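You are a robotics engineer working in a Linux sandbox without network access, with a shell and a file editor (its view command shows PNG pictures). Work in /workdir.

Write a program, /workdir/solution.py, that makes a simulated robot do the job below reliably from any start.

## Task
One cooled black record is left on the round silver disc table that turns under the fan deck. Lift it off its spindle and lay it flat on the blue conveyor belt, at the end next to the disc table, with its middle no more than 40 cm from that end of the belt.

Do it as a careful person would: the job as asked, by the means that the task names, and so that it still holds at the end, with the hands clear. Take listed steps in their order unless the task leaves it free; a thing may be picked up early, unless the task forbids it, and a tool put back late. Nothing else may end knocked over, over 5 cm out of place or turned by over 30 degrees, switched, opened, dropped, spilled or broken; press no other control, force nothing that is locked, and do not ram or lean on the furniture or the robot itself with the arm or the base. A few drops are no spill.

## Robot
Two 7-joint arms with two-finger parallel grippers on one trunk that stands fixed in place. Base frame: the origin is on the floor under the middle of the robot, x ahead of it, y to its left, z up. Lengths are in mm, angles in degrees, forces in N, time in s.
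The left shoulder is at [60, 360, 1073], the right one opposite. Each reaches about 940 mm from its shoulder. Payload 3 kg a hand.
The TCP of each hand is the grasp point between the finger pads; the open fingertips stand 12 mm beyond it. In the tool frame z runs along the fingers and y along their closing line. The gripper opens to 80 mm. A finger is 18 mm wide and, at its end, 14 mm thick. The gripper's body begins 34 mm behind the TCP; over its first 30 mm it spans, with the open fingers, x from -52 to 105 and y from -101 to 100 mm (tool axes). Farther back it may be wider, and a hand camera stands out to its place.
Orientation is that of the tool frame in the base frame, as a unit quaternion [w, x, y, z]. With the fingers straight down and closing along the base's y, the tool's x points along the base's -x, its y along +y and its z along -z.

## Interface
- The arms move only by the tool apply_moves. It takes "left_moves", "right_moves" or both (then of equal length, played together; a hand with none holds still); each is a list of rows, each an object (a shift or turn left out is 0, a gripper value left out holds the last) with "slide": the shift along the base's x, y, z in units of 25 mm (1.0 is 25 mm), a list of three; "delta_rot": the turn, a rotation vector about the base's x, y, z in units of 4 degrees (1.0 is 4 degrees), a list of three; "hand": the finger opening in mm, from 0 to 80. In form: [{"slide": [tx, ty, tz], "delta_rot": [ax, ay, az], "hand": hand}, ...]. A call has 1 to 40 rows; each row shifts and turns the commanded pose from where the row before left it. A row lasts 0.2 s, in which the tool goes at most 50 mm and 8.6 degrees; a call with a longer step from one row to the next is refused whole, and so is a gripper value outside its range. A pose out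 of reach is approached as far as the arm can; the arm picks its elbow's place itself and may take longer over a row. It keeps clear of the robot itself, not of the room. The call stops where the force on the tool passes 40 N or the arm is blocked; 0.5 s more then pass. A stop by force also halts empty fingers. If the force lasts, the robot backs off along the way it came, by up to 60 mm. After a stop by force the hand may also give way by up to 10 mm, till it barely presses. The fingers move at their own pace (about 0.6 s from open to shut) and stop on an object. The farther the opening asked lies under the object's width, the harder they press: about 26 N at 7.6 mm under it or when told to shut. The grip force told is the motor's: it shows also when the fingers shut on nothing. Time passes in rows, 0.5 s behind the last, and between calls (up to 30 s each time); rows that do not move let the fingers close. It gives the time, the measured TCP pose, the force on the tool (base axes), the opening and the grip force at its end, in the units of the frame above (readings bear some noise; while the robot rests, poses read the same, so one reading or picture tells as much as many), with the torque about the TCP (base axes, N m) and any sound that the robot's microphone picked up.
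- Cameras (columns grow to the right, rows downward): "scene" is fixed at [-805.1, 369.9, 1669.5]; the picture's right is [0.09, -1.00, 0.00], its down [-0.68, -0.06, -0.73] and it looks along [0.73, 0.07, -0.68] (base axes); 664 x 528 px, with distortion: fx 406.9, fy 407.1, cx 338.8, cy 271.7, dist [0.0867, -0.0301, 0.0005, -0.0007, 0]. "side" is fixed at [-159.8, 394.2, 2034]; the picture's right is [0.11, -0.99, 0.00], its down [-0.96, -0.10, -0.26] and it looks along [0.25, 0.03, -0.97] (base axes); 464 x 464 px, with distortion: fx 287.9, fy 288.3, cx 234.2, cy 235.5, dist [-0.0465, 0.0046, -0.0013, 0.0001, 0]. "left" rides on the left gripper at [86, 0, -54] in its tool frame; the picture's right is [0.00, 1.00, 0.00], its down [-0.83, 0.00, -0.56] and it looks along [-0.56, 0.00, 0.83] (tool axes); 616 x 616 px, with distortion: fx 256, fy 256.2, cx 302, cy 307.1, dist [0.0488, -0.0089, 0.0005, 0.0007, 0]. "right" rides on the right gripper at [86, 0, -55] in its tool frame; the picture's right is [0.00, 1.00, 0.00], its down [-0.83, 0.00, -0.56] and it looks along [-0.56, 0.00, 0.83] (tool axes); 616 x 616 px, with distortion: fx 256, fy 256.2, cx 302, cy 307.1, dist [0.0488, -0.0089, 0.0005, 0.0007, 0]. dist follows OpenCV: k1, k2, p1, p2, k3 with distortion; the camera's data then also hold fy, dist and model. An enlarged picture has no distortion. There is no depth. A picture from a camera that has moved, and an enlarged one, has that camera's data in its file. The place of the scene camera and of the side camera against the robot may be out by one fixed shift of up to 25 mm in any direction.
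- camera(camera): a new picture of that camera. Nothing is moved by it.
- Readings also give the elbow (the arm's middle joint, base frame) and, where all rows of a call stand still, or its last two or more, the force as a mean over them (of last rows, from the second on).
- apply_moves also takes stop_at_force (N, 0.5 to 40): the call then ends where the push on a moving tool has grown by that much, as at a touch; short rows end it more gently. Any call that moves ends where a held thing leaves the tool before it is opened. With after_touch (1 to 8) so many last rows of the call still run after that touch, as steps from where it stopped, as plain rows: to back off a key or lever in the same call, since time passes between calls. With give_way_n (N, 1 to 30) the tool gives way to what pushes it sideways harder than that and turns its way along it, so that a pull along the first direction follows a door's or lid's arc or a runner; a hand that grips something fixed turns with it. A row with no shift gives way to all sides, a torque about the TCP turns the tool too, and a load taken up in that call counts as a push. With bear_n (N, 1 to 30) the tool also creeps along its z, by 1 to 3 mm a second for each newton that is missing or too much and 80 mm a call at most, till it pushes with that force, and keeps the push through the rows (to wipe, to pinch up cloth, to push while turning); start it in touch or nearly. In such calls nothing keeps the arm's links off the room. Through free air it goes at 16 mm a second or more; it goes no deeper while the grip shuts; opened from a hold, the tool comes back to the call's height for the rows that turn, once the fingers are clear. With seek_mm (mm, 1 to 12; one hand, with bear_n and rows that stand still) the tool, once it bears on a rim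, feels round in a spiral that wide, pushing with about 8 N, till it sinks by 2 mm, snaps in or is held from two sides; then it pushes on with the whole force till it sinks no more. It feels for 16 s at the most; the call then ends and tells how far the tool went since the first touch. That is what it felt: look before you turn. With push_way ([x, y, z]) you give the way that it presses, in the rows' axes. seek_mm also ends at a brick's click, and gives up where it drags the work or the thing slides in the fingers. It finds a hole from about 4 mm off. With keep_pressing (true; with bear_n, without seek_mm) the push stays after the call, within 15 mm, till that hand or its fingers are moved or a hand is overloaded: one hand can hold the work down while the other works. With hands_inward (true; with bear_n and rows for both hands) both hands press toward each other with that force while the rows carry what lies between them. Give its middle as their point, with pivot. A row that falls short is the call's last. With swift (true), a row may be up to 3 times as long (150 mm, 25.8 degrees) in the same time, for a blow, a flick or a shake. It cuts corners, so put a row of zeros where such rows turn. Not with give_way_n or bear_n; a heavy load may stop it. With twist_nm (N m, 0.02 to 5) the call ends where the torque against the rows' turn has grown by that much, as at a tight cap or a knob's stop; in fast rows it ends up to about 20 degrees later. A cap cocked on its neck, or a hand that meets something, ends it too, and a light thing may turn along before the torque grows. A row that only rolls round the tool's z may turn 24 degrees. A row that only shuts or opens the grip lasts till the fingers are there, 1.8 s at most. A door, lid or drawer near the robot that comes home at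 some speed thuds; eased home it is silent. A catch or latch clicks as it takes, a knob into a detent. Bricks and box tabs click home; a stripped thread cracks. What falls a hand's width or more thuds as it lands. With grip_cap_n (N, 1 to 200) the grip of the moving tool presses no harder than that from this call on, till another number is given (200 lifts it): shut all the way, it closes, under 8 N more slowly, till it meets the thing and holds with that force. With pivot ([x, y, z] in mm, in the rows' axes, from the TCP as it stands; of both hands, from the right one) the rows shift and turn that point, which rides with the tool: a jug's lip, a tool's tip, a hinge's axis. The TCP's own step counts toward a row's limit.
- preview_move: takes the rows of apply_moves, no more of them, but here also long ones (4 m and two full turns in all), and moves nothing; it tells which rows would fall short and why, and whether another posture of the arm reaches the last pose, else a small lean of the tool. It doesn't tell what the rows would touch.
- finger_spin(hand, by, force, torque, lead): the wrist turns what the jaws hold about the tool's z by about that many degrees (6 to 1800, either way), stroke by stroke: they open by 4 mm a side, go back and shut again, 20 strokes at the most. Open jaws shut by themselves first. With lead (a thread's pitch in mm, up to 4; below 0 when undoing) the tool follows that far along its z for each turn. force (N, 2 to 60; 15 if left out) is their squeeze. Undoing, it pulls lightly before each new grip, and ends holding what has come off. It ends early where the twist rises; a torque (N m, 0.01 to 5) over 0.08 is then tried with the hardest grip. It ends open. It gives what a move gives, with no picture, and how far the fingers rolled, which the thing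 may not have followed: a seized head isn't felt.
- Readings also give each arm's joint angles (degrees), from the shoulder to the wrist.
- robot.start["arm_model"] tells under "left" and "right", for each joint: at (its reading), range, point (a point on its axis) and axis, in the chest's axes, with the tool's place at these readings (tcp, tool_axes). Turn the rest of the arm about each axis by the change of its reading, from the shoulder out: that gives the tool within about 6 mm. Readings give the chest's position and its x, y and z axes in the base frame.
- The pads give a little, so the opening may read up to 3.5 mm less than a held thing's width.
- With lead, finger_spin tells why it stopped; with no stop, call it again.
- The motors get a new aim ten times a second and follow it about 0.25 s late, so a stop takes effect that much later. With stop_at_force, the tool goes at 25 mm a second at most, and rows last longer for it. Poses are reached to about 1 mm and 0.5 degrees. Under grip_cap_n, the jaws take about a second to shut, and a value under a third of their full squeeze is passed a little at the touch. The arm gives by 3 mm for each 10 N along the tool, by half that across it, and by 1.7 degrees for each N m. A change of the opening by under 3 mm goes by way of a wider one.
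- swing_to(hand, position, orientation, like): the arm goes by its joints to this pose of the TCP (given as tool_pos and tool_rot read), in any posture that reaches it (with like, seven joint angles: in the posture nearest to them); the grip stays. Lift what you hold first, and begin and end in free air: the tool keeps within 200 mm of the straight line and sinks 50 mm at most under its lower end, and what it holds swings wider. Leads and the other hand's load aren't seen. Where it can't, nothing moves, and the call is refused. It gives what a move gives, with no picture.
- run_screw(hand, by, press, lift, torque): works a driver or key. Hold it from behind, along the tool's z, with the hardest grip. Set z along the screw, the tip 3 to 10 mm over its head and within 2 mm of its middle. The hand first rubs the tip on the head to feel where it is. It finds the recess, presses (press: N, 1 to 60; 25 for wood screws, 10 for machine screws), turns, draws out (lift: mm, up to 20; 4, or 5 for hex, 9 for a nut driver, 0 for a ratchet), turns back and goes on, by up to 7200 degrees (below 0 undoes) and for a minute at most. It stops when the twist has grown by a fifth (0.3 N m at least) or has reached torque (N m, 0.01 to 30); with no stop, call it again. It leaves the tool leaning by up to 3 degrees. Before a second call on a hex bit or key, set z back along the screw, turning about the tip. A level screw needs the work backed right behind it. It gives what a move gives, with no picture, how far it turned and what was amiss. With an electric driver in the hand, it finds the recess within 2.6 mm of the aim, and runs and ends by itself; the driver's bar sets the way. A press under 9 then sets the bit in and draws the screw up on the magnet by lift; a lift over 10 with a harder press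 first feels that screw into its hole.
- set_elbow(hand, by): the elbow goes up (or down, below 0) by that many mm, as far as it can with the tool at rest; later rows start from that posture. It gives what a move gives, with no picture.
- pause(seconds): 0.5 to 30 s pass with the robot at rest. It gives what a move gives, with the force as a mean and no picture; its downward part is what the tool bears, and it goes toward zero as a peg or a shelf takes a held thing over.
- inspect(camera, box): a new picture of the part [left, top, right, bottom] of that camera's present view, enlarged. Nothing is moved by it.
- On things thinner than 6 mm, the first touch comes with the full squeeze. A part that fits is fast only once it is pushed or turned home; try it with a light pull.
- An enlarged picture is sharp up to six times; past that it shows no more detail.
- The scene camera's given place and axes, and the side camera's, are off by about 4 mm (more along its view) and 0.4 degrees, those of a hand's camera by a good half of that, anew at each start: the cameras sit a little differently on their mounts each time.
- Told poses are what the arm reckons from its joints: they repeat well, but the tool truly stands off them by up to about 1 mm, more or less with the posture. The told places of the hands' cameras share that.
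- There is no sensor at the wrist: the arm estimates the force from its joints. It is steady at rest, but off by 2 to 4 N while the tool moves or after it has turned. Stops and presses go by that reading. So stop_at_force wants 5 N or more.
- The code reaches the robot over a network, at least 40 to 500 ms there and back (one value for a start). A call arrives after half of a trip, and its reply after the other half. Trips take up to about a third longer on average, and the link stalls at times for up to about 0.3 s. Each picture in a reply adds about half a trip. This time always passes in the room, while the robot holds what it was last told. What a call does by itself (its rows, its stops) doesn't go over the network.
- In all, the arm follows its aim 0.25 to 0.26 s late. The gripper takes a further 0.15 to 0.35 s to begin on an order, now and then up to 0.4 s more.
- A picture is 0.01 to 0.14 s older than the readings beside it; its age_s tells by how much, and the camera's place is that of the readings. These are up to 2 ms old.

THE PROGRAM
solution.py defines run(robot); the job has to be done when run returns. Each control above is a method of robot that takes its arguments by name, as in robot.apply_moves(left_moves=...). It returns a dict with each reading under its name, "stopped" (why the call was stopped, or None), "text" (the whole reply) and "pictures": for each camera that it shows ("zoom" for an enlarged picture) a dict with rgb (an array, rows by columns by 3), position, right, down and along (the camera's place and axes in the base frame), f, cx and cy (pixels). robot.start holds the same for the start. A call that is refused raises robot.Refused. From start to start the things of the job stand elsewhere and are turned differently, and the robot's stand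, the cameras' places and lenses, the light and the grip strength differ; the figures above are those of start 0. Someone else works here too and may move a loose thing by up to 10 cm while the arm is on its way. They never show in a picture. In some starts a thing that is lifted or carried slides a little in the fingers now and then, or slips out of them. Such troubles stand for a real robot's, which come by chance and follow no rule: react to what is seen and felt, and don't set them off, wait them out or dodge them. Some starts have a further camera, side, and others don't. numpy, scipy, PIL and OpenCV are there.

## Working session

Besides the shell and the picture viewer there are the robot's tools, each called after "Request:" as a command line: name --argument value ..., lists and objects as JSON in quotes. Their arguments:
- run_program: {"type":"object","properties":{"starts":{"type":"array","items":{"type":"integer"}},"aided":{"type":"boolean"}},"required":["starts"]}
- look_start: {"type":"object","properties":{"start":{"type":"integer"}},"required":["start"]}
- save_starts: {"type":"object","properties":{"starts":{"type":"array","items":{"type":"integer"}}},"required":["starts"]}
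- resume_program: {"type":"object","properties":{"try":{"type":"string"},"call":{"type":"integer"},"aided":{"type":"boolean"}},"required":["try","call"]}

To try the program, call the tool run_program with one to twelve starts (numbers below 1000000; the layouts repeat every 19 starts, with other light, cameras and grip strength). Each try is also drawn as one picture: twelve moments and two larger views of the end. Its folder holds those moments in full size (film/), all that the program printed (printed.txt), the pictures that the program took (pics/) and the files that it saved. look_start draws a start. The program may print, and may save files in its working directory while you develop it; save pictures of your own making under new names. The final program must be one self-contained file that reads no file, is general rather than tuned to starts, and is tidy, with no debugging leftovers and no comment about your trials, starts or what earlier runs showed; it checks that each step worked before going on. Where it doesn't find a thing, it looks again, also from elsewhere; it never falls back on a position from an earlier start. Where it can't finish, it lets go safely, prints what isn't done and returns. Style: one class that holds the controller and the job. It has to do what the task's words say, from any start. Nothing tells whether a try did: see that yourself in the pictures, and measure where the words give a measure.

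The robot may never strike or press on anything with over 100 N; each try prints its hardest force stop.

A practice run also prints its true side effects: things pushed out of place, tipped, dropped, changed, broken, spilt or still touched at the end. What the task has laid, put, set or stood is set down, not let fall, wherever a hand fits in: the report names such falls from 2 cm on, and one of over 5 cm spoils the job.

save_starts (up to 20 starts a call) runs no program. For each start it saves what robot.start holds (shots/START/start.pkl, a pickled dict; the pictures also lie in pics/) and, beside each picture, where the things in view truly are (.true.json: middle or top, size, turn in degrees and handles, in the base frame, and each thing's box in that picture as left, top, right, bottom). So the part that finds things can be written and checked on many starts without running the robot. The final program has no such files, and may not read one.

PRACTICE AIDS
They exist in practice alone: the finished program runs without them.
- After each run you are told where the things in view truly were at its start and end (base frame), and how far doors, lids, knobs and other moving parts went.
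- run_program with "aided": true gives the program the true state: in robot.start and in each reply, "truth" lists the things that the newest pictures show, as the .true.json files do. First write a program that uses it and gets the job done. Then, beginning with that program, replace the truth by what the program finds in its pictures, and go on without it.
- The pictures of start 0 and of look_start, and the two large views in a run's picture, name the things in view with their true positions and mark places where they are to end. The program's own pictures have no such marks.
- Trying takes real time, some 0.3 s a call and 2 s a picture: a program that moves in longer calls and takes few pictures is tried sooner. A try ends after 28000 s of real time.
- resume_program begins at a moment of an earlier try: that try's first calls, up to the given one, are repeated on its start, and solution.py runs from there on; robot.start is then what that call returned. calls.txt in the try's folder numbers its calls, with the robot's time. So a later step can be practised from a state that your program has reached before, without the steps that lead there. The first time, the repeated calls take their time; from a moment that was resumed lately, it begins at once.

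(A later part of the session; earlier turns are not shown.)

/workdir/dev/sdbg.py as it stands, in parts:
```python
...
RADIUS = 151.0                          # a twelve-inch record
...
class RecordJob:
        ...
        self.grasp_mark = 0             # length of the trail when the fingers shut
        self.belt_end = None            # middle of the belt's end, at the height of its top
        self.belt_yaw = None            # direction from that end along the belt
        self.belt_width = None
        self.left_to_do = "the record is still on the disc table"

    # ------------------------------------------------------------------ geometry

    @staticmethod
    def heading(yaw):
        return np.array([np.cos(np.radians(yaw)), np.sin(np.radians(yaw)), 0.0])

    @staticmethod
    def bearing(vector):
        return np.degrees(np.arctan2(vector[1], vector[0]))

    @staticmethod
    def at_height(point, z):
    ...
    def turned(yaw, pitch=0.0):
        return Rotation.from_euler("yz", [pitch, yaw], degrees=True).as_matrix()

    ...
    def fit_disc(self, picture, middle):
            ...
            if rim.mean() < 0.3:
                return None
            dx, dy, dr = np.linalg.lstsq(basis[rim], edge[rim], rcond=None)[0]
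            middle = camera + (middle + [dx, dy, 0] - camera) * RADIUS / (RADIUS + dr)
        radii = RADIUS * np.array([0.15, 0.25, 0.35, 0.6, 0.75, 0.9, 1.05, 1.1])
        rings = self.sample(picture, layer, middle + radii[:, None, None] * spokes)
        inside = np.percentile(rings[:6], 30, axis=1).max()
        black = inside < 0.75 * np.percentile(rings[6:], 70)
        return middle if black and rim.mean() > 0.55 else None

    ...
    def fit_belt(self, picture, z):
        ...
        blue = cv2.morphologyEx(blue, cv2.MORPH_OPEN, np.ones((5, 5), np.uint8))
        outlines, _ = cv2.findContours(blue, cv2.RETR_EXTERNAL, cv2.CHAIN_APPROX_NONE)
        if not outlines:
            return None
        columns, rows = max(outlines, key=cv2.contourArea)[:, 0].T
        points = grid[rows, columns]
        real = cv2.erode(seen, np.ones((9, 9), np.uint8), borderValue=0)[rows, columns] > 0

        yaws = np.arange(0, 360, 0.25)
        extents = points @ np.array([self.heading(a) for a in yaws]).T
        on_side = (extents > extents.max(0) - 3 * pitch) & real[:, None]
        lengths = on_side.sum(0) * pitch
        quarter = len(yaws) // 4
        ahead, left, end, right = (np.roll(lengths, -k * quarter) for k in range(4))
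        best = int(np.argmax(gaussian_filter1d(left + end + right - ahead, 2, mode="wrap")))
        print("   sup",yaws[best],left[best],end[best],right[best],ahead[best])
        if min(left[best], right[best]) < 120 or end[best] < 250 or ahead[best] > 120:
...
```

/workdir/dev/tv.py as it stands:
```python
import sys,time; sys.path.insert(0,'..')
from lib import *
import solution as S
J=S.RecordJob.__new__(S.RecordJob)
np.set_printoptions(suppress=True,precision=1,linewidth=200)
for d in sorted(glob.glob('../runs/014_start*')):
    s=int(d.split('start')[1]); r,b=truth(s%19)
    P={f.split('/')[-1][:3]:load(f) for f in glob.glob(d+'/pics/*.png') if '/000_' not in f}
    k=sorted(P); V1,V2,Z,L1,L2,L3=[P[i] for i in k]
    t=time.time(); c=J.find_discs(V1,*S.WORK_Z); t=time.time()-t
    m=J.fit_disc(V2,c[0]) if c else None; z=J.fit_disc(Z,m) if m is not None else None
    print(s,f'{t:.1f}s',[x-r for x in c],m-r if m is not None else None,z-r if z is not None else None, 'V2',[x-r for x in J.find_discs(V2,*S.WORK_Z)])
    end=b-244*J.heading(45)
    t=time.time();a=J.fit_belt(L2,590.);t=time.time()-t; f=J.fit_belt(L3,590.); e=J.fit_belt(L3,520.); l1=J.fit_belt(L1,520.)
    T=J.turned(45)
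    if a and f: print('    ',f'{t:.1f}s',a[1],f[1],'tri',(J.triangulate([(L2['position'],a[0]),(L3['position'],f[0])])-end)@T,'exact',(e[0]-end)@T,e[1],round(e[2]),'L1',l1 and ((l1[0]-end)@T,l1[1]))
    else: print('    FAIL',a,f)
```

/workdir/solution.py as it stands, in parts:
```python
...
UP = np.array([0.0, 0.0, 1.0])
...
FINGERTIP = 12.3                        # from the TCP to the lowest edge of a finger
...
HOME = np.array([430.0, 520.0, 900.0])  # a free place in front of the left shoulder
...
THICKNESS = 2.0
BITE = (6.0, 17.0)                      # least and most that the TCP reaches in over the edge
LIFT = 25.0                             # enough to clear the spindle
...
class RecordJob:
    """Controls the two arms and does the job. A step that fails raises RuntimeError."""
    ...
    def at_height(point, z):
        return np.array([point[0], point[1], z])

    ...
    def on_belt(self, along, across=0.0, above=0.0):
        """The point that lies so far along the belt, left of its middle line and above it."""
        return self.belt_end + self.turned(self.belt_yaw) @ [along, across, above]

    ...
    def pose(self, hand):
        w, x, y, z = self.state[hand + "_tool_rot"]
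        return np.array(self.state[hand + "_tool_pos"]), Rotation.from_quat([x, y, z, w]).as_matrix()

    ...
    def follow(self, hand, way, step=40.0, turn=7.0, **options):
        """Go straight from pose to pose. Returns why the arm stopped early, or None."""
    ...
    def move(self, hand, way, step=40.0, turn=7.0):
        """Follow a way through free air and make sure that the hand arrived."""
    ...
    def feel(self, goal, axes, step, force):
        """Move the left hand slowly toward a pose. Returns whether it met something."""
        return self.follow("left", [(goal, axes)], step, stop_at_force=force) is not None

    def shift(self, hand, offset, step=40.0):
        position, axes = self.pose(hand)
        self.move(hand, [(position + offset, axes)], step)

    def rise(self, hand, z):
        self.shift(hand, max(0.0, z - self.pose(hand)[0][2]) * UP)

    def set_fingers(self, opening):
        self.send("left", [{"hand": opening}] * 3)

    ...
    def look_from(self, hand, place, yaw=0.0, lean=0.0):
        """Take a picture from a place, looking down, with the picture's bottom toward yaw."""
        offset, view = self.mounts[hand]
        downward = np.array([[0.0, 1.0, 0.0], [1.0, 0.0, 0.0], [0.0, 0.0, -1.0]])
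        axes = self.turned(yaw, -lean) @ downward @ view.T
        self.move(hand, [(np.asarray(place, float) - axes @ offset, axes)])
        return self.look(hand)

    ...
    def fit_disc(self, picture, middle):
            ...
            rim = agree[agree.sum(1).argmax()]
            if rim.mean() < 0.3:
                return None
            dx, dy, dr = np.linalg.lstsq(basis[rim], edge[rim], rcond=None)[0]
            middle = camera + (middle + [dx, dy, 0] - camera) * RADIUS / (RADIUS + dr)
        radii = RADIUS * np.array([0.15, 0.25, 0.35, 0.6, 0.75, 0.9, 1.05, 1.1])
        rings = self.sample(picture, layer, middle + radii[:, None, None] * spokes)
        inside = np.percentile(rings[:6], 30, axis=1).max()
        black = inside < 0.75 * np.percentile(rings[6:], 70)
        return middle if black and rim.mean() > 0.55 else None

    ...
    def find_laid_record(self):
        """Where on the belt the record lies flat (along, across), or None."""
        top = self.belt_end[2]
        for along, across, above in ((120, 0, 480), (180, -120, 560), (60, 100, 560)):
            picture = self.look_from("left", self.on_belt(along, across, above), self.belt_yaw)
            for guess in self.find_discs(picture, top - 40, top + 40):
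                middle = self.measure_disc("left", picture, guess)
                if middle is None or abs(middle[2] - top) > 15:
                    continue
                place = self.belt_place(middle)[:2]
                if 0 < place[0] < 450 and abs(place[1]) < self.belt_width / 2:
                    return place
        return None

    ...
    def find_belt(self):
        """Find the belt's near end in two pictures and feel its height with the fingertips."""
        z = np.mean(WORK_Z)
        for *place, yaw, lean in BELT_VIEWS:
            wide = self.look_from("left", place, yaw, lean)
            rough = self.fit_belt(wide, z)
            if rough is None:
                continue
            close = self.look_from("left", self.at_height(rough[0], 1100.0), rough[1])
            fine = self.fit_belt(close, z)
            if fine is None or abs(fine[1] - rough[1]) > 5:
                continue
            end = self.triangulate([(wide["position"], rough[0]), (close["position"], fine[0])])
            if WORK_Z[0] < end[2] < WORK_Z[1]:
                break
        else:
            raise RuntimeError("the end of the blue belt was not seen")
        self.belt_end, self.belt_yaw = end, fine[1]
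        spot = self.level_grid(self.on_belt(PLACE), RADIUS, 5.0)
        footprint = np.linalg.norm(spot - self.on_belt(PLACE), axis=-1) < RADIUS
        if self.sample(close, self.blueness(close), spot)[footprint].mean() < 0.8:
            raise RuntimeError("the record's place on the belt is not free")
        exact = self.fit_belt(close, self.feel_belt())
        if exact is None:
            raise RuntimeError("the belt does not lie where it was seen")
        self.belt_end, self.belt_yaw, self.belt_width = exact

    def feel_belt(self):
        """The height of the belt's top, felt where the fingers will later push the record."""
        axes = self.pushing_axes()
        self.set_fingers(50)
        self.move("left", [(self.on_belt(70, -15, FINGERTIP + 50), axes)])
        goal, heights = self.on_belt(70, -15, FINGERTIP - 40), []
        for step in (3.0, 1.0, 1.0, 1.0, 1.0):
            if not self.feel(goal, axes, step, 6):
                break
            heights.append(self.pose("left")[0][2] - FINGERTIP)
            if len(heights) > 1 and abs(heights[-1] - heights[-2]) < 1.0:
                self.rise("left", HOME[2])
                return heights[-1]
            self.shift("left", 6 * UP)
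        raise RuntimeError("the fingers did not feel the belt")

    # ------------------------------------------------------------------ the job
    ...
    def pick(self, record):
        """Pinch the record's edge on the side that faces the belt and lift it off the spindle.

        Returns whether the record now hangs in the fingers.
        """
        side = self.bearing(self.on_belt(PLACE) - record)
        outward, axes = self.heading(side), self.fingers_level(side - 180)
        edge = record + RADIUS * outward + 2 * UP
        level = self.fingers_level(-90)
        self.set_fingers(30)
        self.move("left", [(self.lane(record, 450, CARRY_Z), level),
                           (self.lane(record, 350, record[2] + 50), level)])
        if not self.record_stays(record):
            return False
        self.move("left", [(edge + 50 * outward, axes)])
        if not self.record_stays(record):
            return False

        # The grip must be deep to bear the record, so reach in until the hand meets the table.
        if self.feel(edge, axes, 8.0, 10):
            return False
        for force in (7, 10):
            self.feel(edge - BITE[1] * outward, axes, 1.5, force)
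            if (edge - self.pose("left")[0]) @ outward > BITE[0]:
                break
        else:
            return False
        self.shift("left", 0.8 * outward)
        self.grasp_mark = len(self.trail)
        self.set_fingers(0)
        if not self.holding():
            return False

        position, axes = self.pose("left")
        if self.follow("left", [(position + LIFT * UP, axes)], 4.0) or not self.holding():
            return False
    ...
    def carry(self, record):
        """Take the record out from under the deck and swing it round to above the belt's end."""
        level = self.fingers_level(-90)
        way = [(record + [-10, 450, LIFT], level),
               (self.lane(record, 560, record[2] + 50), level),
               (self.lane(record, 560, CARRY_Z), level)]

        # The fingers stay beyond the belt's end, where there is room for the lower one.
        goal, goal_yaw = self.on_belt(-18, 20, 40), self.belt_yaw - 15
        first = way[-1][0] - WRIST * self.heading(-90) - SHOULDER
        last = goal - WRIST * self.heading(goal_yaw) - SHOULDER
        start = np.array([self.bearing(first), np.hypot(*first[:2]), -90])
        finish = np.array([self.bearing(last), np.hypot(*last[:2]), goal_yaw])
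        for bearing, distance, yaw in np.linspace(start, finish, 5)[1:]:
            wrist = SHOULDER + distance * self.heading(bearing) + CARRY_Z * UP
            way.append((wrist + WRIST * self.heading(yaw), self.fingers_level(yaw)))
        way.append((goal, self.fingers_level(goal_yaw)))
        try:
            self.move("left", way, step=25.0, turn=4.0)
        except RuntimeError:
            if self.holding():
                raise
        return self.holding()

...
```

View /workdir/dev/m.png

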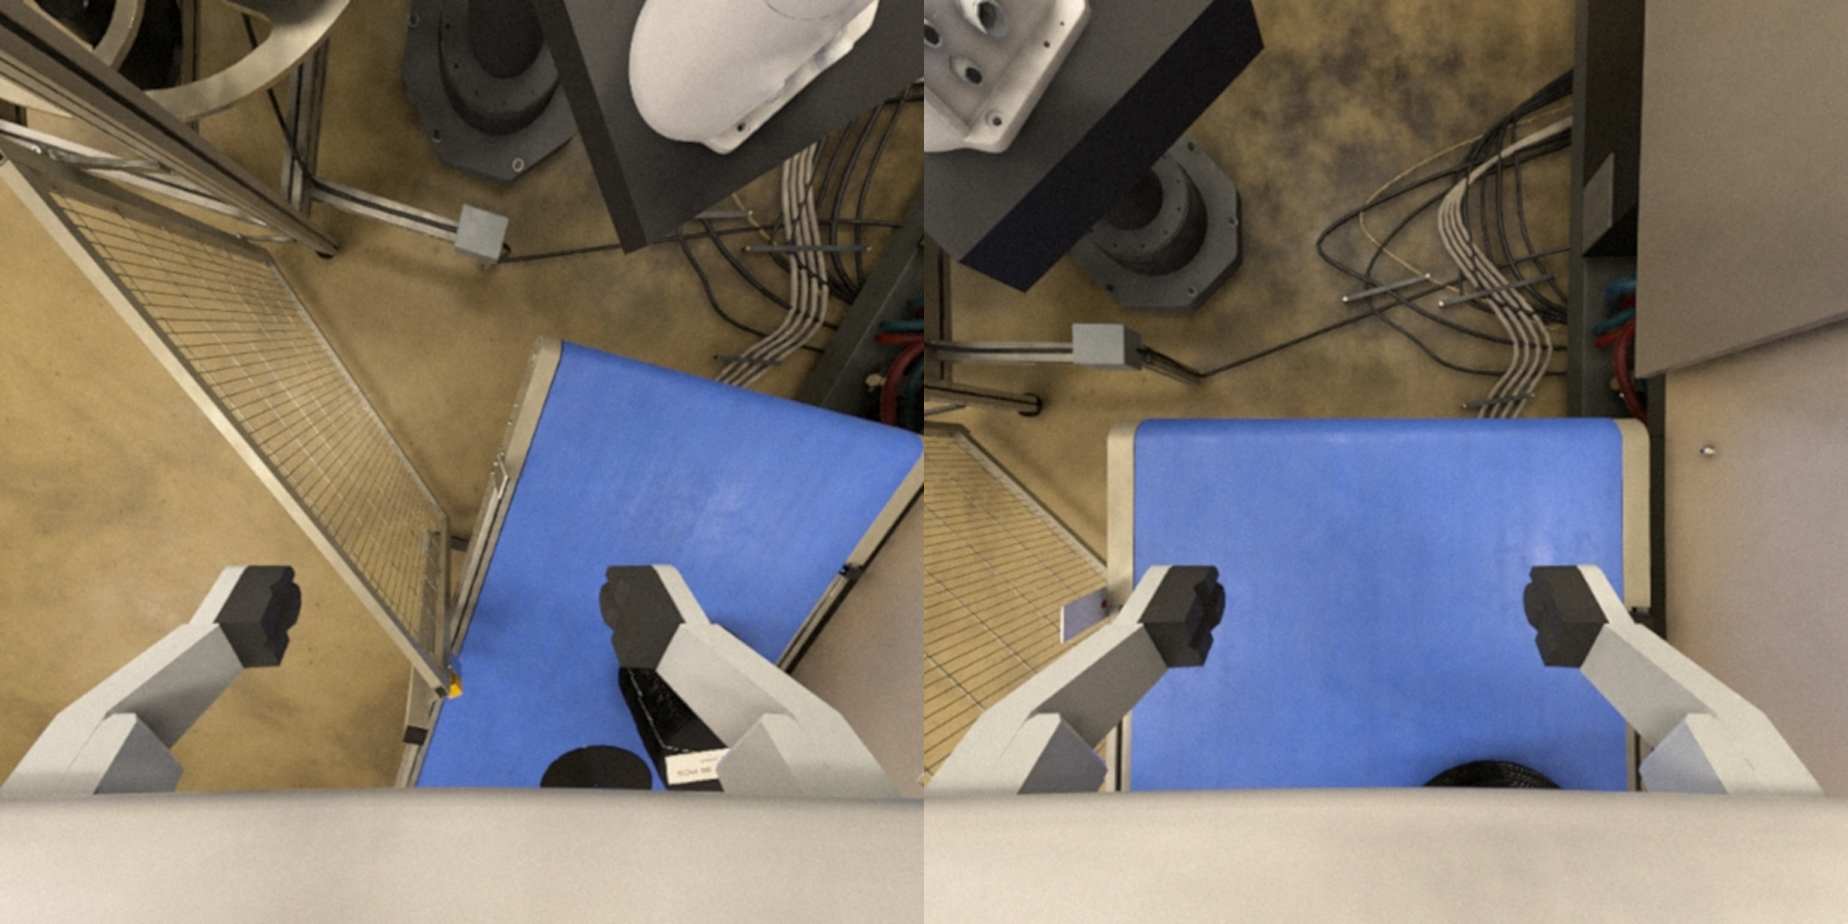

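```bash
cd /workdir; python3 - <<'EOF'
s=open('solution.py').read()
old=s[s.index("        yaws = np.arange(0, 360, 0.25)"):s.index("    @staticmethod\n    def triangulate")]
new='''        # For each direction, take the longest straight piece of outline near that side.
        yaws = np.arange(0, 360, 0.25)
        normals = np.array([self.heading(a) for a in yaws]).T
        outermost, extents = (points @ normals).max(0), points[real] @ normals
        lines = outermost - np.arange(0, 120, pitch)[:, None]
        counts = np.array([(np.abs(extents - line) < 1.5 * pitch).sum(0) for line in lines])
        on_side = np.abs(extents - (outermost - pitch * counts.argmax(0))) < 1.5 * pitch
        lengths = pitch * counts.max(0) / np.abs(normals).max(0)
        quarter = len(yaws) // 4
        ahead, left, end, right = (np.roll(lengths, -k * quarter) for k in range(4))
        best = int(np.argmax(gaussian_filter1d(left + end + right - ahead, 2, mode="wrap")))
        if min(left[best], right[best]) < max(120, 1.3 * ahead[best]) or end[best] < 2 * RADIUS:
            return None
        sides = (best + quarter * np.arange(1, 4)) % len(yaws)
        to_left, to_end, to_right = (np.median(extents[on_side[:, k], k]) for k in sides)
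        middle = self.turned(yaws[best]) @ [-to_end, (to_left - to_right) / 2, z]
        return middle, (yaws[best] + 180) % 360 - 180, to_left + to_right

'''
s=s.replace(old,new)
open('solution.py','w').write(s)
EOF
cd dev; sed -e 's/        if min(left\[best\], right\[best\]) < max/        print("   sup",yaws[best],left[best]\/\/1,end[best]\/\/1,right[best]\/\/1,ahead[best]\/\/1)\n&/' -e 's/        return middle if black and/        print("      disc",middle.round(),"rim",rim.mean().round(2),"in",inside.round(2),"out",np.percentile(rings[6:],[30,50,70]).round(2))\n&/' ../solution.py > sdbg.py; sed 's/import solution as S/import sdbg as S/' tv.py > tv2.py; python3 tv2.py | head -150
```

```text
      disc [ 347. -131.  600.] rim 0.92 in 0.4 out [0.7 0.8 0.8]
      disc [ 348. -130.  602.] rim 0.86 in 0.33 out [0.6 0.8 0.8]
      disc [ 348. -129.  605.] rim 0.92 in 0.35 out [0.7 0.8 0.9]
      disc [ 348. -130.  602.] rim 0.85 in 0.33 out [0.6 0.8 0.8]
      disc [ 771. -261.  744.] rim 0.43 in 0.9 out [0.8 0.9 0.9]
0 0.9s [array([ 4.8, -1.8, -6.6])] [ 5.6 -1.3 -5.4] [ 6.  -0.3 -2. ] V2 [array([ 5.6, -1.4, -5.4])]
   sup 45.0 547.0 746.0 971.0 25.0
   sup 45.0 241.0 649.0 237.0 114.0
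   sup 45.0 267.0 729.0 271.0 118.0
   sup 45.0 250.0 674.0 823.0 29.0
     0.3s 45.0 45.0 tri [-2.2 -1.8 -5.8] exact [-1.4 -2.5  0. ] 45.0 717 L1 (array([-2.3,  0.5,  0. ]), np.float64(45.0))
      disc [ 517. -166.  597.] rim 0.86 in 0.3 out [0.6 0.7 0.8]
      disc [ 270. -454.  419.] rim 0.78 in 0.59 out [0.7 0.8 0.8]
      disc [ 899. -283.  421.] rim 0.48 in 0.54 out [0.7 0.8 0.8]
      disc [ 515. -165.  599.] rim 0.91 in 0.29 out [0.6 0.7 0.7]
      disc [ 516. -163.  604.] rim 0.93 in 0.28 out [0.6 0.7 0.8]
      disc [ 515. -165.  600.] rim 0.91 in 0.29 out [0.6 0.7 0.7]
      disc [ 252. -440.  421.] rim 0.71 in 0.6 out [0.7 0.8 0.8]
      disc [ 941. -296.  740.] rim 0.45 in 0.78 out [0.8 0.8 0.8]
1 0.9s [array([-2.3, -0.6, -9.6]), array([-248.5, -288.7, -187.7])] [-4.  -0.3 -7.5] [-3.3  1.6 -2.9] V2 [array([-4. , -0.3, -7.5])]
   sup 44.75 375.0 773.0 1018.0 16.0
   sup 44.75 240.0 625.0 249.0 105.0
   sup 45.0 288.0 717.0 275.0 114.0
   sup 45.0 330.0 733.0 305.0 12.0
     0.2s 44.75 44.75 tri [ 0.7 -3.1 -4.2] exact [ 3.7 -4.9  0. ] 45.0 717 L1 (array([-5.7, -4.9,  0. ]), np.float64(45.0))
      disc [ 310. -169.  599.] rim 0.94 in 0.33 out [0.7 0.7 0.8]
      disc [ 694. -322.  745.] rim 0.54 in 0.7 out [0.9 0.9 1. ]
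      disc [ 311. -168.  601.] rim 1.0 in 0.3 out [0.6 0.7 0.8]
      disc [ 311. -167.  604.] rim 0.99 in 0.35 out [0.7 0.8 0.9]
      disc [ 311. -168.  601.] rim 1.0 in 0.3 out [0.6 0.7 0.8]
      disc [ 732. -296.  747.] rim 0.43 in 0.9 out [0.8 0.9 0.9]
14 0.9s [array([ 3.4, -3.8, -7.7])] [ 3.6 -3.1 -5.8] [ 4.  -2.2 -3.2] V2 [array([ 3.6, -3.1, -5.8])]
   sup 45.25 502.0 587.0 1089.0 16.0
   sup 45.5 252.0 622.0 248.0 105.0
   sup 45.5 290.0 706.0 277.0 37.0
   sup 45.5 328.0 710.0 895.0 12.0
     0.3s 45.25 45.5 tri [ -3.8  -2.3 -13.5] exact [-0.1 -2.2  0. ] 45.5 709 L1 (array([-5.5, -3.9,  0. ]), np.float64(45.5))
      disc [ 373. -166.  603.] rim 0.96 in 0.39 out [0.7 0.8 0.8]
      disc [ 985. -411.  426.] rim 0.34 in 0.41 out [0.7 0.9 0.9]
      disc [ 373. -166.  604.] rim 0.9 in 0.34 out [0.7 0.8 0.8]
      disc [ 374. -164.  606.] rim 0.92 in 0.36 out [0.7 0.8 0.9]
      disc [ 373. -166.  603.] rim 0.9 in 0.34 out [0.7 0.8 0.8]
      disc [ 798. -296.  743.] rim 0.46 in 0.82 out [0.9 0.9 0.9]
      disc [ 112. -446.  414.] rim 0.51 in 0.45 out [0.5 0.7 0.8]
2 0.8s [array([-4.7, -1.4, -4. ])] [-4.8 -0.5 -3.5] [-4.   0.7 -1. ] V2 [array([-4.8, -0.5, -3.5])]
   sup 45.25 553.0 735.0 980.0 42.0
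   sup 45.5 235.0 630.0 243.0 105.0
   sup 45.5 277.0 715.0 277.0 117.0
   sup 45.5 323.0 723.0 736.0 21.0
     0.2s 45.25 45.5 tri [ -1.3  -1.  -11.3] exact [ 0.9 -2.   0. ] 45.5 714 L1 (array([-5.4, -1.7,  0. ]), np.float64(45.5))
      disc [ 303. -241.  611.] rim 0.97 in 0.29 out [0.6 0.7 0.8]
      disc [ 687. -420.  753.] rim 0.69 in 0.8 out [0.8 0.8 0.9]
      disc [ 304. -241.  609.] rim 0.99 in 0.28 out [0.6 0.7 0.8]
      disc [ 304. -239.  610.] rim 0.99 in 0.31 out [0.6 0.7 0.8]
      disc [ 304. -241.  609.] rim 0.99 in 0.28 out [0.6 0.7 0.8]
      disc [ 725. -370.  753.] rim 0.48 in 0.61 out [0.8 0.8 0.9]
201 0.8s [array([-3.6, -4.9,  3.6])] [-3.5 -5.1  2.4] [-2.6 -3.3  2.7] V2 [array([-3.5, -5.1,  2.4])]
   sup 45.0 492.0 678.0 1137.0 42.0
   sup 45.25 232.0 646.0 228.0 118.0
   sup 45.25 274.0 739.0 266.0 126.0
   sup 45.25 405.0 722.0 840.0 88.0
     0.3s 45.0 45.25 tri [ 0.4 -3.1 -1.8] exact [ 1.3 -3.   0. ] 45.25 720 L1 (array([-1.1,  1.8,  0. ]), np.float64(45.25))
      disc [ 379. -235.  599.] rim 0.99 in 0.35 out [0.7 0.8 0.9]
      disc [ 788. -418.  738.] rim 0.47 in 0.83 out [0.9 0.9 1. ]
      disc [ 758. -387.  347.] rim 0.4 in 0.56 out [0.8 0.8 0.9]
      disc [957.  -3. 398.] rim 0.36 in 0.72 out [0.7 0.8 0.9]
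      disc [ 380. -235.  601.] rim 0.92 in 0.33 out [0.7 0.8 0.9]
      disc [ 381. -234.  602.] rim 0.93 in 0.33 out [0.8 0.8 0.9]
      disc [ 380. -235.  601.] rim 0.92 in 0.33 out [0.7 0.8 0.9]
      disc [ 802. -367.  741.] rim 0.41 in 0.91 out [0.9 0.9 0.9]
202 0.9s [array([ 1.5, -0.1, -7.8])] [ 2.2 -0.3 -6.3] [ 2.6  1.  -5.5] V2 [array([ 2.1, -0.2, -6.2])]
   sup 45.0 615.0 750.0 1077.0 55.0
   sup 45.25 236.0 658.0 240.0 118.0
   sup 45.0 275.0 738.0 275.0 127.0
   sup 45.5 433.0 727.0 496.0 63.0
     0.3s 45.0 45.25 tri [ 1.8 -4.1 -2.6] exact [ 1.4 -4.2  0. ] 45.0 719 L1 (array([-1.7, -3.4,  0. ]), np.float64(45.5))
      disc [ 518. -164.  602.] rim 0.88 in 0.33 out [0.7 0.8 0.8]
      disc [ 273. -451.  422.] rim 0.82 in 0.63 out [0.7 0.8 0.8]
      disc [ 517. -163.  605.] rim 0.92 in 0.31 out [0.6 0.7 0.8]
      disc [ 518. -162.  606.] rim 0.91 in 0.32 out [0.7 0.8 0.8]
      disc [ 517. -163.  605.] rim 0.92 in 0.31 out [0.6 0.7 0.8]
      disc [ 255. -436.  426.] rim 0.77 in 0.59 out [0.7 0.7 0.8]
      disc [ 941. -294.  744.] rim 0.48 in 0.64 out [0.8 0.8 0.8]
203 0.8s [array([-1.1,  1.1, -5.1])] [-2.   2.  -2.2] [-0.9  3.  -0.8] V2 [array([-2. ,  2. , -2.2]), array([-263.8, -271.2, -181.5])]
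   sup 44.75 439.0 726.0 1030.0 12.0
   sup 45.25 223.0 633.0 228.0 109.0
   sup 45.25 253.0 722.0 270.0 109.0
   sup 45.25 342.0 713.0 321.0 8.0
     0.2s 44.75 45.25 tri [-0.7 -4.6 -4.7] exact [ 3.3 -5.9  0. ] 45.25 717 L1 (array([-7.7, -4.3,  0. ]), np.float64(45.25))
      disc [ 309. -164.  605.] rim 0.96 in 0.4 out [0.7 0.8 0.9]
      disc [ 694. -318.  749.] rim 0.79 in 0.94 out [1. 1. 1.]
      disc [ 310. -164.  606.] rim 0.99 in 0.38 out [0.7 0.8 0.9]
      disc [ 310. -163.  607.] rim 1.0 in 0.36 out [0.7 0.8 0.9]
      disc [ 310. -164.  606.] rim 0.99 in 0.38 out [0.7 0.8 0.9]
      disc [ 978. -473.  335.] rim 0.32 in 0.41 out [0.4 0.6 1. ]
      disc [ 733. -293.  747.] rim 0.49 in 0.76 out [0.9 1.  1. ]
204 0.8s [array([ 2.4,  1.3, -1.9])] [ 2.9  1.3 -0.8] [3.5 2.3 0.4] V2 [array([ 2.9,  1.3, -0.8])]
   sup 45.0 470.0 708.0 1039.0 12.0
   sup 45.25 236.0 633.0 228.0 97.0
   sup 45.25 261.0 722.0 261.0 122.0
   sup 45.25 329.0 722.0 891.0 12.0
     0.2s 45.0 45.25 tri [-2.3 -3.5 -3. ] exact [-2.  -3.3  0. ] 45.25 719 L1 (array([-5.9,  3.4,  0. ]), np.float64(45.25))
      disc [ 376. -236.  605.] rim 0.99 in 0.33 out [0.7 0.8 0.8]
      disc [ 757. -385.  351.] rim 0.47 in 0.49 out [0.7 0.8 0.8]
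      disc [ 785. -414.  748.] rim 0.43 in 0.77 out [0.9 0.9 0.9]
      disc [ 376. -235.  606.] rim 0.92 in 0.3 out [0.6 0.7 0.8]
      disc [ 376. -233.  609.] rim 0.93 in 0.32 out [0.7 0.8 0.8]
      disc [ 376. -235.  606.] rim 0.92 in 0.3 out [0.6 0.7 0.8]
      disc [ 115. -508.  432.] rim 0.52 in 0.46 out [0.5 0.7 0.8]
      disc [ 799. -363.  750.] rim 0.48 in 0.67 out [0.8 0.8 0.9]
205 0.8s [array([-2.4, -0.8, -2.4])] [-2.1 -0.2 -1.4] [-1.9  1.7  1.6] V2 [array([-2.1, -0.2, -1.4])]
   sup 45.25 587.0 739.0 1157.0 50.0
   sup 45.5 231.0 622.0 239.0 109.0
   sup 45.5 264.0 715.0 273.0 109.0
   sup 45.75 418.0 732.0 544.0 92.0
     0.2s 45.25 45.5 tri [ 1.2 -1.6 -3.3] exact [ 2.7 -1.1  0. ] 45.5 715 L1 (array([-1.3, -3.5,  0. ]), np.float64(45.75))
      disc [ 521. -164.  604.] rim 0.89 in 0.31 out [0.7 0.7 0.8]
      disc [ 277. -452.  423.] rim 0.76 in 0.62 out [0.7 0.8 0.8]
      disc [676. 637. 392.] rim 0.33 in 0.64 out [0.7 0.7 0.8]
      disc [ 521. -164.  605.] rim 0.91 in 0.31 out [0.6 0.7 0.8]
      disc [ 521. -164.  607.] rim 0.93 in 0.31 out [0.6 0.8 0.8]
      disc [ 521. -164.  605.] rim 0.91 in 0.31 out [0.6 0.7 0.8]
      disc [ 260. -438.  424.] rim 0.72 in 0.66 out [0.7 0.8 0.9]
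      disc [ 945. -294.  746.] rim 0.51 in 0.63 out [0.8 0.8 0.9]
206 0.8s [array([ 2.2,  1. , -3.2]), array([-241.9, -287. , -184.1])] [ 2.   0.8 -1.8] [ 2.4  1.3 -0.4] V2 [array([ 2. ,  0.9, -1.6])]
   sup 45.5 424.0 719.0 1026.0 16.0
   sup 45.25 245.0 629.0 245.0 101.0
   sup 45.25 283.0 735.0 283.0 114.0
   sup 45.5 336.0 706.0 298.0 12.0
     0.2s 45.5 45.25 tri [ -2.3   3.  -16.3] exact [3.  2.2 0. ] 45.25 712 L1 (array([-7.4, -2.5,  0. ]), np.float64(45.5))
      disc [ 377. -239.  601.] rim 0.99 in 0.35 out [0.7 0.8 0.8]
      disc [ 741. -375.  412.] rim 0.42 in 0.5 out [0.7 0.8 0.8]
      disc [ 786. -420.  744.] rim 0.4 in 0.82 out [0.9 0.9 0.9]
      disc [ 378. -239.  602.] rim 0.89 in 0.34 out [0.7 0.8 0.8]
      disc [ 378. -237.  605.] rim 0.93 in 0.36 out [0.7 0.9 0.9]
      disc [ 378. -239.  602.] rim 0.89 in 0.34 out [0.7 0.8 0.8]
      disc [ 115. -513.  423.] rim 0.51 in 0.54 out [0.6 0.8 0.8]
      disc [-149. -807.  522.] rim 0.37 in 0.66 out [0.7 0.7 0.8]
      disc [ 799. -369.  746.] rim 0.44 in 0.9 out [0.9 0.9 0.9]
4 0.8s [array([-0.7, -4.3, -5.8])] [-0.4 -3.5 -4.7] [ 0.2 -2.3 -1.9] V2 [array([-0.4, -3.5, -4.7])]
   sup 45.0 576.0 763.0 1120.0 42.0
   sup 45.25 228.0 633.0 228.0 109.0
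   sup 45.25 270.0 705.0 253.0 114.0
   sup 45.5 450.0 723.0 550.0 8.0
     0.2s 45.0 45.25 tri [ 4.7 -5.5 -1.2] exact [ 5.2 -4.3  0. ] 45.25 716 L1 (array([  0.6, -10.5,   0. ]), np.float64(45.5))
      disc [ 308. -239.  604.] rim 0.99 in 0.37 out [0.7 0.8 0.9]
      disc [ 693. -419.  747.] rim 0.67 in 0.83 out [0.9 0.9 1. ]
      disc [ 656. -374.  415.] rim 0.38 in 0.89 out [0.8 0.8 0.9]
      disc [ 308. -238.  605.] rim 0.99 in 0.37 out [0.7 0.8 0.9]
      disc [ 309. -237.  607.] rim 0.99 in 0.4 out [0.8 0.8 1. ]
```

```bash
cd /workdir; python3 - <<'EOF'
s=open('solution.py').read()
def rep(a,b):
    global s
    assert s.count(a)==1,a
    s=s.replace(a,b)
rep("black = inside < 0.75 *","black = inside < 0.62 *")
rep("BITE = (6.0, 17.0) ","BITE = (3.0, 22.0) ")
rep('''    def shift(self, hand''','''    def touch(self, goal, axes):
        """Feel toward a goal. Returns whether the hand met something, twice at the same place."""
        way = goal - self.pose("left")[0]
        last = None
        for step, force in ((2.5, 6), (1.0, 6), (1.0, 7), (1.0, 8), (1.0, 9)):
            if not self.feel(goal, axes, step, force):
                return False
            here = self.pose("left")[0]
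            if last is not None and abs((here - last) @ way) < np.linalg.norm(way):
                return True
            last = here
            self.shift("left", -5 * way / np.linalg.norm(way))
        raise RuntimeError("the left hand's touches do not agree")

    def shift(self, hand''')
rep('''        goal, heights = self.on_belt(70, -15, FINGERTIP - 40), []
        for step in (3.0, 1.0, 1.0, 1.0, 1.0):
            if not self.feel(goal, axes, step, 6):
                break
            heights.append(self.pose("left")[0][2] - FINGERTIP)
            if len(heights) > 1 and abs(heights[-1] - heights[-2]) < 1.0:
                self.rise("left", HOME[2])
                return heights[-1]
            self.shift("left", 6 * UP)
        raise RuntimeError("the fingers did not feel the belt")
''','''        if not self.touch(self.on_belt(70, -15, FINGERTIP - 40), axes):
            raise RuntimeError("the fingers did not feel the belt")
        top = self.pose("left")[0][2] - FINGERTIP
        self.rise("left", HOME[2])
        self.trail = []
        return top
''')
rep('''        if self.feel(edge, axes, 8.0, 10):
            return False
        for force in (7, 10):
            self.feel(edge - BITE[1] * outward, axes, 1.5, force)
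            if (edge - self.pose("left")[0]) @ outward > BITE[0]:
                break
        else:
            return False
''','''        self.touch(edge - BITE[1] * outward, axes)
        if (edge - self.pose("left")[0]) @ outward < BITE[0]:
            return False
''')
rep("edge = record + RADIUS * outward + 2 * UP","edge = record + RADIUS * outward + 3 * UP")
rep('''        self.move(hand, [(np.asarray(place, float) - axes @ offset, axes)])
''','''        stopped = self.follow(hand, [(np.asarray(place, float) - axes @ offset, axes)])
        if stopped:
            raise RuntimeError(f"the {hand} arm was stopped: {stopped}")
''')
rep('''close = self.look_from("left", self.at_height(rough[0], 1100.0), rough[1])''','''overhead = self.at_height(rough[0] + 40 * self.heading(rough[1]), 1100.0)
            close = self.look_from("left", overhead, rough[1])''')
rep('''        top = self.belt_end[2]
        for along''','''        top = self.belt_end[2]
        self.set_fingers(80)
        for along''')
rep("self.on_belt(-18, 20, 40)","self.on_belt(-20, 20, 40)")
open('dev/main.py','w').write(s)
open('dev/dbg.py','w').write('''

_send, _md, _fl, _fb = RecordJob.send, RecordJob.measure_disc, RecordJob.find_laid_record, RecordJob.find_belt
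_log = []
def send(self, hand, rows, **k):
    r = _send(self, hand, rows, **k); d = self.state
    t = d.get('truth')
    _log.append(f"t={d['time']} {hand} n={len(rows)} {k.get('stop_at_force','')} p={d[hand+'_tool_pos']} q={d[hand+'_joint angles']} F={d[hand+'_wrist_force']} w={d[hand+'_gripper_width']} g={d[hand+'_grip_force']} {'STOP '+r if r else ''} {(t[0]['centre'],t[0].get('tilt')) if t else ''}")
    return r
def md(self, *a):
    r = _md(self, *a); _log.append(f"  disc {None if r is None else r.round(1)}"); return r
def fb(self):
    _fb(self); _log.append(f"  belt {self.belt_end.round(1)} {self.belt_yaw} {self.belt_width:.0f}")
RecordJob.send, RecordJob.measure_disc, RecordJob.find_belt = send, md, fb
def run(robot):
    try: RecordJob(robot).run()
    finally: open('log.txt','w').write('\\n'.join(_log)+'\\n')
''')
EOF
cat dev/main.py dev/dbg.py > solution.py; python3 -c "import solution"
```

```text
(no output)
```

Request:
run_program --starts '[1,5]' --aided true

```text
start 1: the program ran to its end; ended at 109 s after 55 calls; force stops 0; side effects: none; picture: runs/015_start1/film.png
truly, at the start (base frame, mm): vinyl record middle [519.0, -165.0, 607.0], turned 45.0 degrees; conveyor infeed top [329.0, 972.0, 520.0], turned 45.0 degrees; cooling fan middle [829.0, -250.0, 844.0], turned to 0.0 degrees (shut 0.0, open 360.0)
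truly, at the end (base frame, mm): vinyl record middle [324.0, 945.0, 521.0], turned 153.0 degrees; conveyor infeed top [329.0, 972.0, 520.0], turned 45.0 degrees; cooling fan middle [829.0, -250.0, 844.0], turned to 0.0 degrees (shut 0.0, open 360.0)
truly, parts that move: cooling fan turns from 0 (shut) to 360 (open) degrees: 0 at the start, 0 to 0 on the way, 0 at the end
Done: the record lies flat on the belt, 221 mm from its end.

start 5: the program ran to its end; ended at 130 s after 55 calls; force stops 0; side effects: none; picture: runs/015_start5/film.png
truly, at the start (base frame, mm): vinyl record middle [307.0, -236.0, 607.0], turned 45.0 degrees; conveyor infeed top [117.0, 902.0, 520.0], turned 45.0 degrees; cooling fan middle [617.0, -320.0, 844.0], turned to 0.0 degrees (shut 0.0, open 360.0)
truly, at the end (base frame, mm): vinyl record middle [115.0, 872.0, 521.0], turned 153.0 degrees; conveyor infeed top [117.0, 902.0, 520.0], turned 45.0 degrees; cooling fan middle [617.0, -320.0, 844.0], turned to 0.0 degrees (shut 0.0, open 360.0)
truly, parts that move: cooling fan turns from 0 (shut) to 360 (open) degrees: 0 at the start, 0 to 0 on the way, 0 at the end
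Done: the record lies flat on the belt, 218 mm from its end.
```

```bash
cd /workdir; ls runs/015_start5; cat runs/015_start5/log.txt | cut -c1-230
```

```text
calls.txt
film
film.png
log.txt
pics
printed.txt
solution.py
t=2.1 right n=7  p=[483.0, 46.9, 1149.9] q=[70.3, 5.0, -27.5, 101.3, 2.4, 74.3, 42.3] F=[0.9, -0.2, -0.2] w=80.1 g=0.1  ([307.0, -236.0, 607.0], 0)
t=4.1 left n=5  p=[433.0, 541.0, 1150.1] q=[-26.1, -26.0, 0.2, 133.4, 0.0, 72.7, -26.0] F=[0.0, -0.5, -0.2] w=80.1 g=0.1  ([307.0, -236.0, 607.0], 0)
t=6.8 left n=9  p=[434.0, 510.0, 1175.8] q=[-33.2, -20.1, 5.9, 122.6, 10.2, 90.7, 31.1] F=[0.8, -4.9, 1.9] w=80.1 g=0.0  ([307.0, -236.0, 607.0], 0)
t=11.8 left n=13  p=[50.2, 758.3, 1006.1] q=[-53.6, -5.2, -27.8, 132.9, -22.2, 81.4, -26.8] F=[1.4, -4.6, 1.5] w=80.1 g=0.1  ([307.0, -236.0, 607.0], 0)
t=15.0 left n=3  p=[49.6, 757.8, 1005.8] q=[-53.7, -5.3, -27.9, 133.0, -22.3, 81.4, -26.8] F=[1.3, -4.1, 0.9] w=49.9 g=0.0  ([307.0, -236.0, 607.0], 0)
t=18.1 left n=11  p=[5.6, 768.0, 578.0] q=[-91.9, 56.3, -3.4, 132.5, 1.6, -6.2, -50.5] F=[1.8, -4.0, 1.0] w=49.9 g=0.1  ([307.0, -236.0, 607.0], 0)
t=23.4 left n=37 6 p=[5.3, 767.9, 532.3] q=[-92.5, 64.5, -3.0, 126.0, 1.2, -8.0, -50.1] F=[-1.8, -0.2, -0.2] w=49.9 g=0.0 STOP stopped in row 21 (left hand): the force on the tool changed by as much as was asked; the commanded pos
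t=24.4 left n=1  p=[5.2, 767.9, 537.5] q=[-92.4, 63.6, -3.0, 126.8, 1.2, -8.0, -50.0] F=[-1.1, 0.1, -0.1] w=49.9 g=0.2  ([307.0, -236.0, 607.0], 0)
t=26.9 left n=40 6 p=[5.3, 767.8, 532.3] q=[-92.5, 64.5, -2.9, 126.1, 1.3, -8.0, -49.7] F=[-0.4, -0.1, 1.4] w=49.9 g=0.0 STOP stopped in row 8 (left hand): the force on the tool changed by as much as was asked; the commanded pose 
t=29.7 left n=10  p=[5.3, 767.5, 900.1] q=[-84.9, -4.2, -12.4, 152.3, -7.0, 34.3, -46.0] F=[-0.1, 0.3, -0.8] w=49.9 g=0.1  ([307.0, -236.0, 607.0], 0)
  belt [-54.6 726.8 520. ] 45.25 717
t=30.9 left n=1  p=[5.4, 767.5, 900.2] q=[-84.9, -4.1, -12.4, 152.2, -7.0, 34.6, -45.9] F=[-0.4, 0.1, -0.2] w=49.9 g=0.0  ([307.0, -236.0, 607.0], 0)
t=34.6 left n=13  p=[430.2, 520.0, 900.5] q=[-43.0, -6.5, 20.5, 155.5, 4.0, 30.5, -26.4] F=[-1.4, 3.0, -1.8] w=49.9 g=0.1  ([307.0, -236.0, 607.0], 0)
t=36.6 right n=5  p=[440.8, -38.9, 1157.1] q=[60.3, 8.4, -30.6, 95.5, 21.1, 107.3, 29.9] F=[-0.1, 1.1, 0.4] w=80.1 g=0.0  ([307.0, -236.0, 607.0], 0)
t=40.0 right n=5  p=[327.5, -188.6, 1156.4] q=[57.9, -26.9, -29.1, 129.0, 6.3, 103.7, 34.8] F=[1.8, 1.0, 1.4] w=80.1 g=0.1  ([307.0, -236.0, 607.0], 0)
  disc [ 309.  -237.   607.2]
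t=42.9 left n=3  p=[430.4, 521.2, 900.6] q=[-43.1, -6.4, 20.4, 155.4, 4.0, 30.4, -26.5] F=[-2.0, 3.8, -2.5] w=29.9 g=0.0  ([307.0, -236.0, 607.0], 0)
t=47.5 left n=19  p=[400.2, 113.1, 656.6] q=[-22.1, 69.7, 22.0, 123.0, 79.0, 67.7, -96.0] F=[-1.7, 5.6, -2.1] w=29.9 g=0.1  ([307.0, -236.0, 607.0], 0)
  disc [ 309.1 -237.   607.2]
t=50.6 left n=6  p=[272.4, -39.7, 610.5] q=[-10.0, 89.2, 29.5, 121.9, 107.2, 65.7, -125.2] F=[-0.9, 4.5, -2.6] w=29.9 g=0.0  ([307.0, -236.0, 607.0], 0)
  disc [ 309.  -237.   607.2]
t=57.8 left n=29 6 p=[283.2, -97.9, 610.2] q=[1.4, 87.9, 31.2, 115.9, 116.2, 68.1, -122.4] F=[-1.7, 1.0, 0.9] w=29.9 g=0.0 STOP stopped in row 27 (left hand): the force on the tool changed by as much as was asked; the commanded po
t=58.8 left n=1  p=[281.7, -93.2, 611.2] q=[0.9, 87.6, 30.9, 116.7, 115.9, 68.5, -122.5] F=[-1.0, 0.3, 2.7] w=29.9 g=0.1  ([307.0, -236.0, 607.0], 0)
t=61.7 left n=18 6 p=[282.7, -98.3, 609.4] q=[1.4, 87.9, 31.2, 115.9, 116.4, 68.0, -122.4] F=[1.1, 0.3, -1.9] w=29.9 g=0.0 STOP stopped in row 10 (left hand): the force on the tool changed by as much as was asked; the commanded po
t=62.8 left n=1  p=[282.8, -98.4, 610.4] q=[1.4, 87.7, 31.3, 116.0, 116.5, 67.9, -122.4] F=[0.4, -0.2, -1.3] w=29.9 g=0.0  ([307.0, -236.0, 607.0], 0)
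t=64.7 left n=3  p=[282.8, -97.9, 610.1] q=[1.3, 87.7, 31.3, 116.2, 116.9, 67.9, -123.0] F=[1.0, 1.6, -2.3] w=1.8 g=33.9  ([307.0, -236.0, 609.0], 1)
t=67.0 left n=7  p=[282.9, -97.4, 635.2] q=[-0.3, 84.5, 32.7, 120.1, 118.0, 67.4, -123.5] F=[0.9, -0.4, -3.9] w=1.8 g=33.3  ([307.0, -235.0, 634.0], 1)
  disc [ 308.8 -236.3  634.2]
t=77.6 left n=40  p=[347.2, 556.1, 860.8] q=[-41.5, 31.6, -24.9, 140.7, 70.1, 105.5, -85.0] F=[1.5, -1.3, -2.3] w=1.8 g=33.3  ([437.0, 449.0, 861.0], 0)
t=86.0 left n=34  p=[-84.2, 726.1, 559.9] q=[-109.5, 91.0, -27.4, 95.1, 99.5, 118.2, -90.9] F=[2.3, -4.4, -1.2] w=1.8 g=33.7  ([38.0, 794.0, 560.0], 0)
t=89.4 left n=13 6 p=[-84.6, 725.7, 521.6] q=[-117.9, 94.7, -20.8, 86.8, 93.8, 111.0, -90.2] F=[-0.5, -1.5, -2.2] w=1.8 g=33.8  ([37.0, 794.0, 522.0], 0)
t=91.2 left n=3  p=[-84.6, 725.7, 521.7] q=[-117.9, 94.7, -20.8, 86.8, 93.8, 111.0, -90.2] F=[-0.2, -1.1, -0.4] w=9.6 g=0.0  ([37.0, 794.0, 521.0], 0)
t=93.3 left n=6  p=[-122.9, 703.2, 521.2] q=[-125.7, 95.2, -20.0, 83.0, 86.8, 110.2, -89.4] F=[0.6, -1.0, -0.6] w=9.6 g=0.1  ([37.0, 794.0, 521.0], 0)
t=96.0 left n=9  p=[-122.5, 703.8, 859.9] q=[-110.9, 39.9, -36.2, 131.6, 74.6, 115.4, -82.7] F=[-0.1, -1.8, -0.5] w=9.6 g=0.1  ([37.0, 794.0, 521.0], 0)
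t=98.2 left n=3  p=[-122.9, 703.0, 859.9] q=[-111.1, 40.0, -36.1, 131.5, 74.5, 115.7, -82.9] F=[-0.7, -2.1, -0.1] w=80.1 g=0.0  ([37.0, 794.0, 521.0], 0)
t=102.8 left n=19  p=[56.9, 840.3, 907.5] q=[-44.5, 22.0, -40.3, 120.9, -8.1, 68.9, -36.3] F=[0.0, -2.1, -1.3] w=80.1 g=0.1  ([37.0, 794.0, 521.0], 0)
  disc [ 34.4 791.3 519.5]
t=105.9 left n=3  p=[57.1, 840.1, 907.5] q=[-44.5, 22.0, -40.2, 120.9, -8.0, 68.9, -36.3] F=[-0.4, -2.1, -1.0] w=49.9 g=0.0  ([37.0, 794.0, 521.0], 0)
t=109.1 left n=11  p=[-93.5, 661.6, 563.1] q=[-109.3, 60.1, -3.6, 141.0, 2.6, -19.6, -68.2] F=[-0.5, -1.3, -0.2] w=49.9 g=0.0  ([37.0, 794.0, 521.0], 0)
t=111.5 left n=8 10 p=[-93.7, 662.2, 533.1] q=[-109.6, 65.5, -3.5, 136.2, 1.8, -19.8, -68.0] F=[-0.3, 0.2, -0.7] w=49.9 g=0.1  ([37.0, 794.0, 521.0], 0)
t=112.6 left n=1  p=[-93.9, 662.0, 533.2] q=[-110.3, 65.7, -3.2, 136.4, 1.7, -20.8, -67.8] F=[-0.4, -0.2, 0.5] w=49.9 g=0.1  ([37.0, 794.0, 521.0], 0)
t=120.4 left n=35 12 p=[4.5, 759.6, 532.6] q=[-92.8, 64.4, -1.4, 127.0, 9.9, -8.9, -58.1] F=[-1.5, -1.1, 0.0] w=49.9 g=0.2  ([114.0, 872.0, 521.0], 0)
t=122.2 left n=5  p=[-6.3, 749.7, 547.9] q=[-94.5, 61.7, -1.4, 130.6, 9.0, -9.9, -59.0] F=[-0.2, 0.7, 0.5] w=49.9 g=0.0  ([115.0, 872.0, 521.0], 0)
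t=123.8 left n=4  p=[-5.4, 749.4, 669.6] q=[-91.8, 38.7, -4.0, 145.7, 8.4, -1.9, -58.4] F=[0.1, 0.3, 1.0] w=49.9 g=0.1  ([115.0, 872.0, 521.0], 0)
t=125.7 left n=3  p=[-5.8, 749.8, 669.8] q=[-91.7, 38.7, -4.1, 145.5, 8.4, -1.7, -58.4] F=[0.4, 1.4, 1.8] w=80.1 g=0.0  ([115.0, 872.0, 521.0], 0)
t=128.1 left n=7  p=[58.2, 840.2, 906.8] q=[-48.1, 21.1, -36.4, 120.8, -9.6, 69.1, -34.8] F=[1.0, 0.1, -0.3] w=80.1 g=0.0  ([115.0, 872.0, 521.0], 0)
  disc [112.4 868.4 519.7]
```

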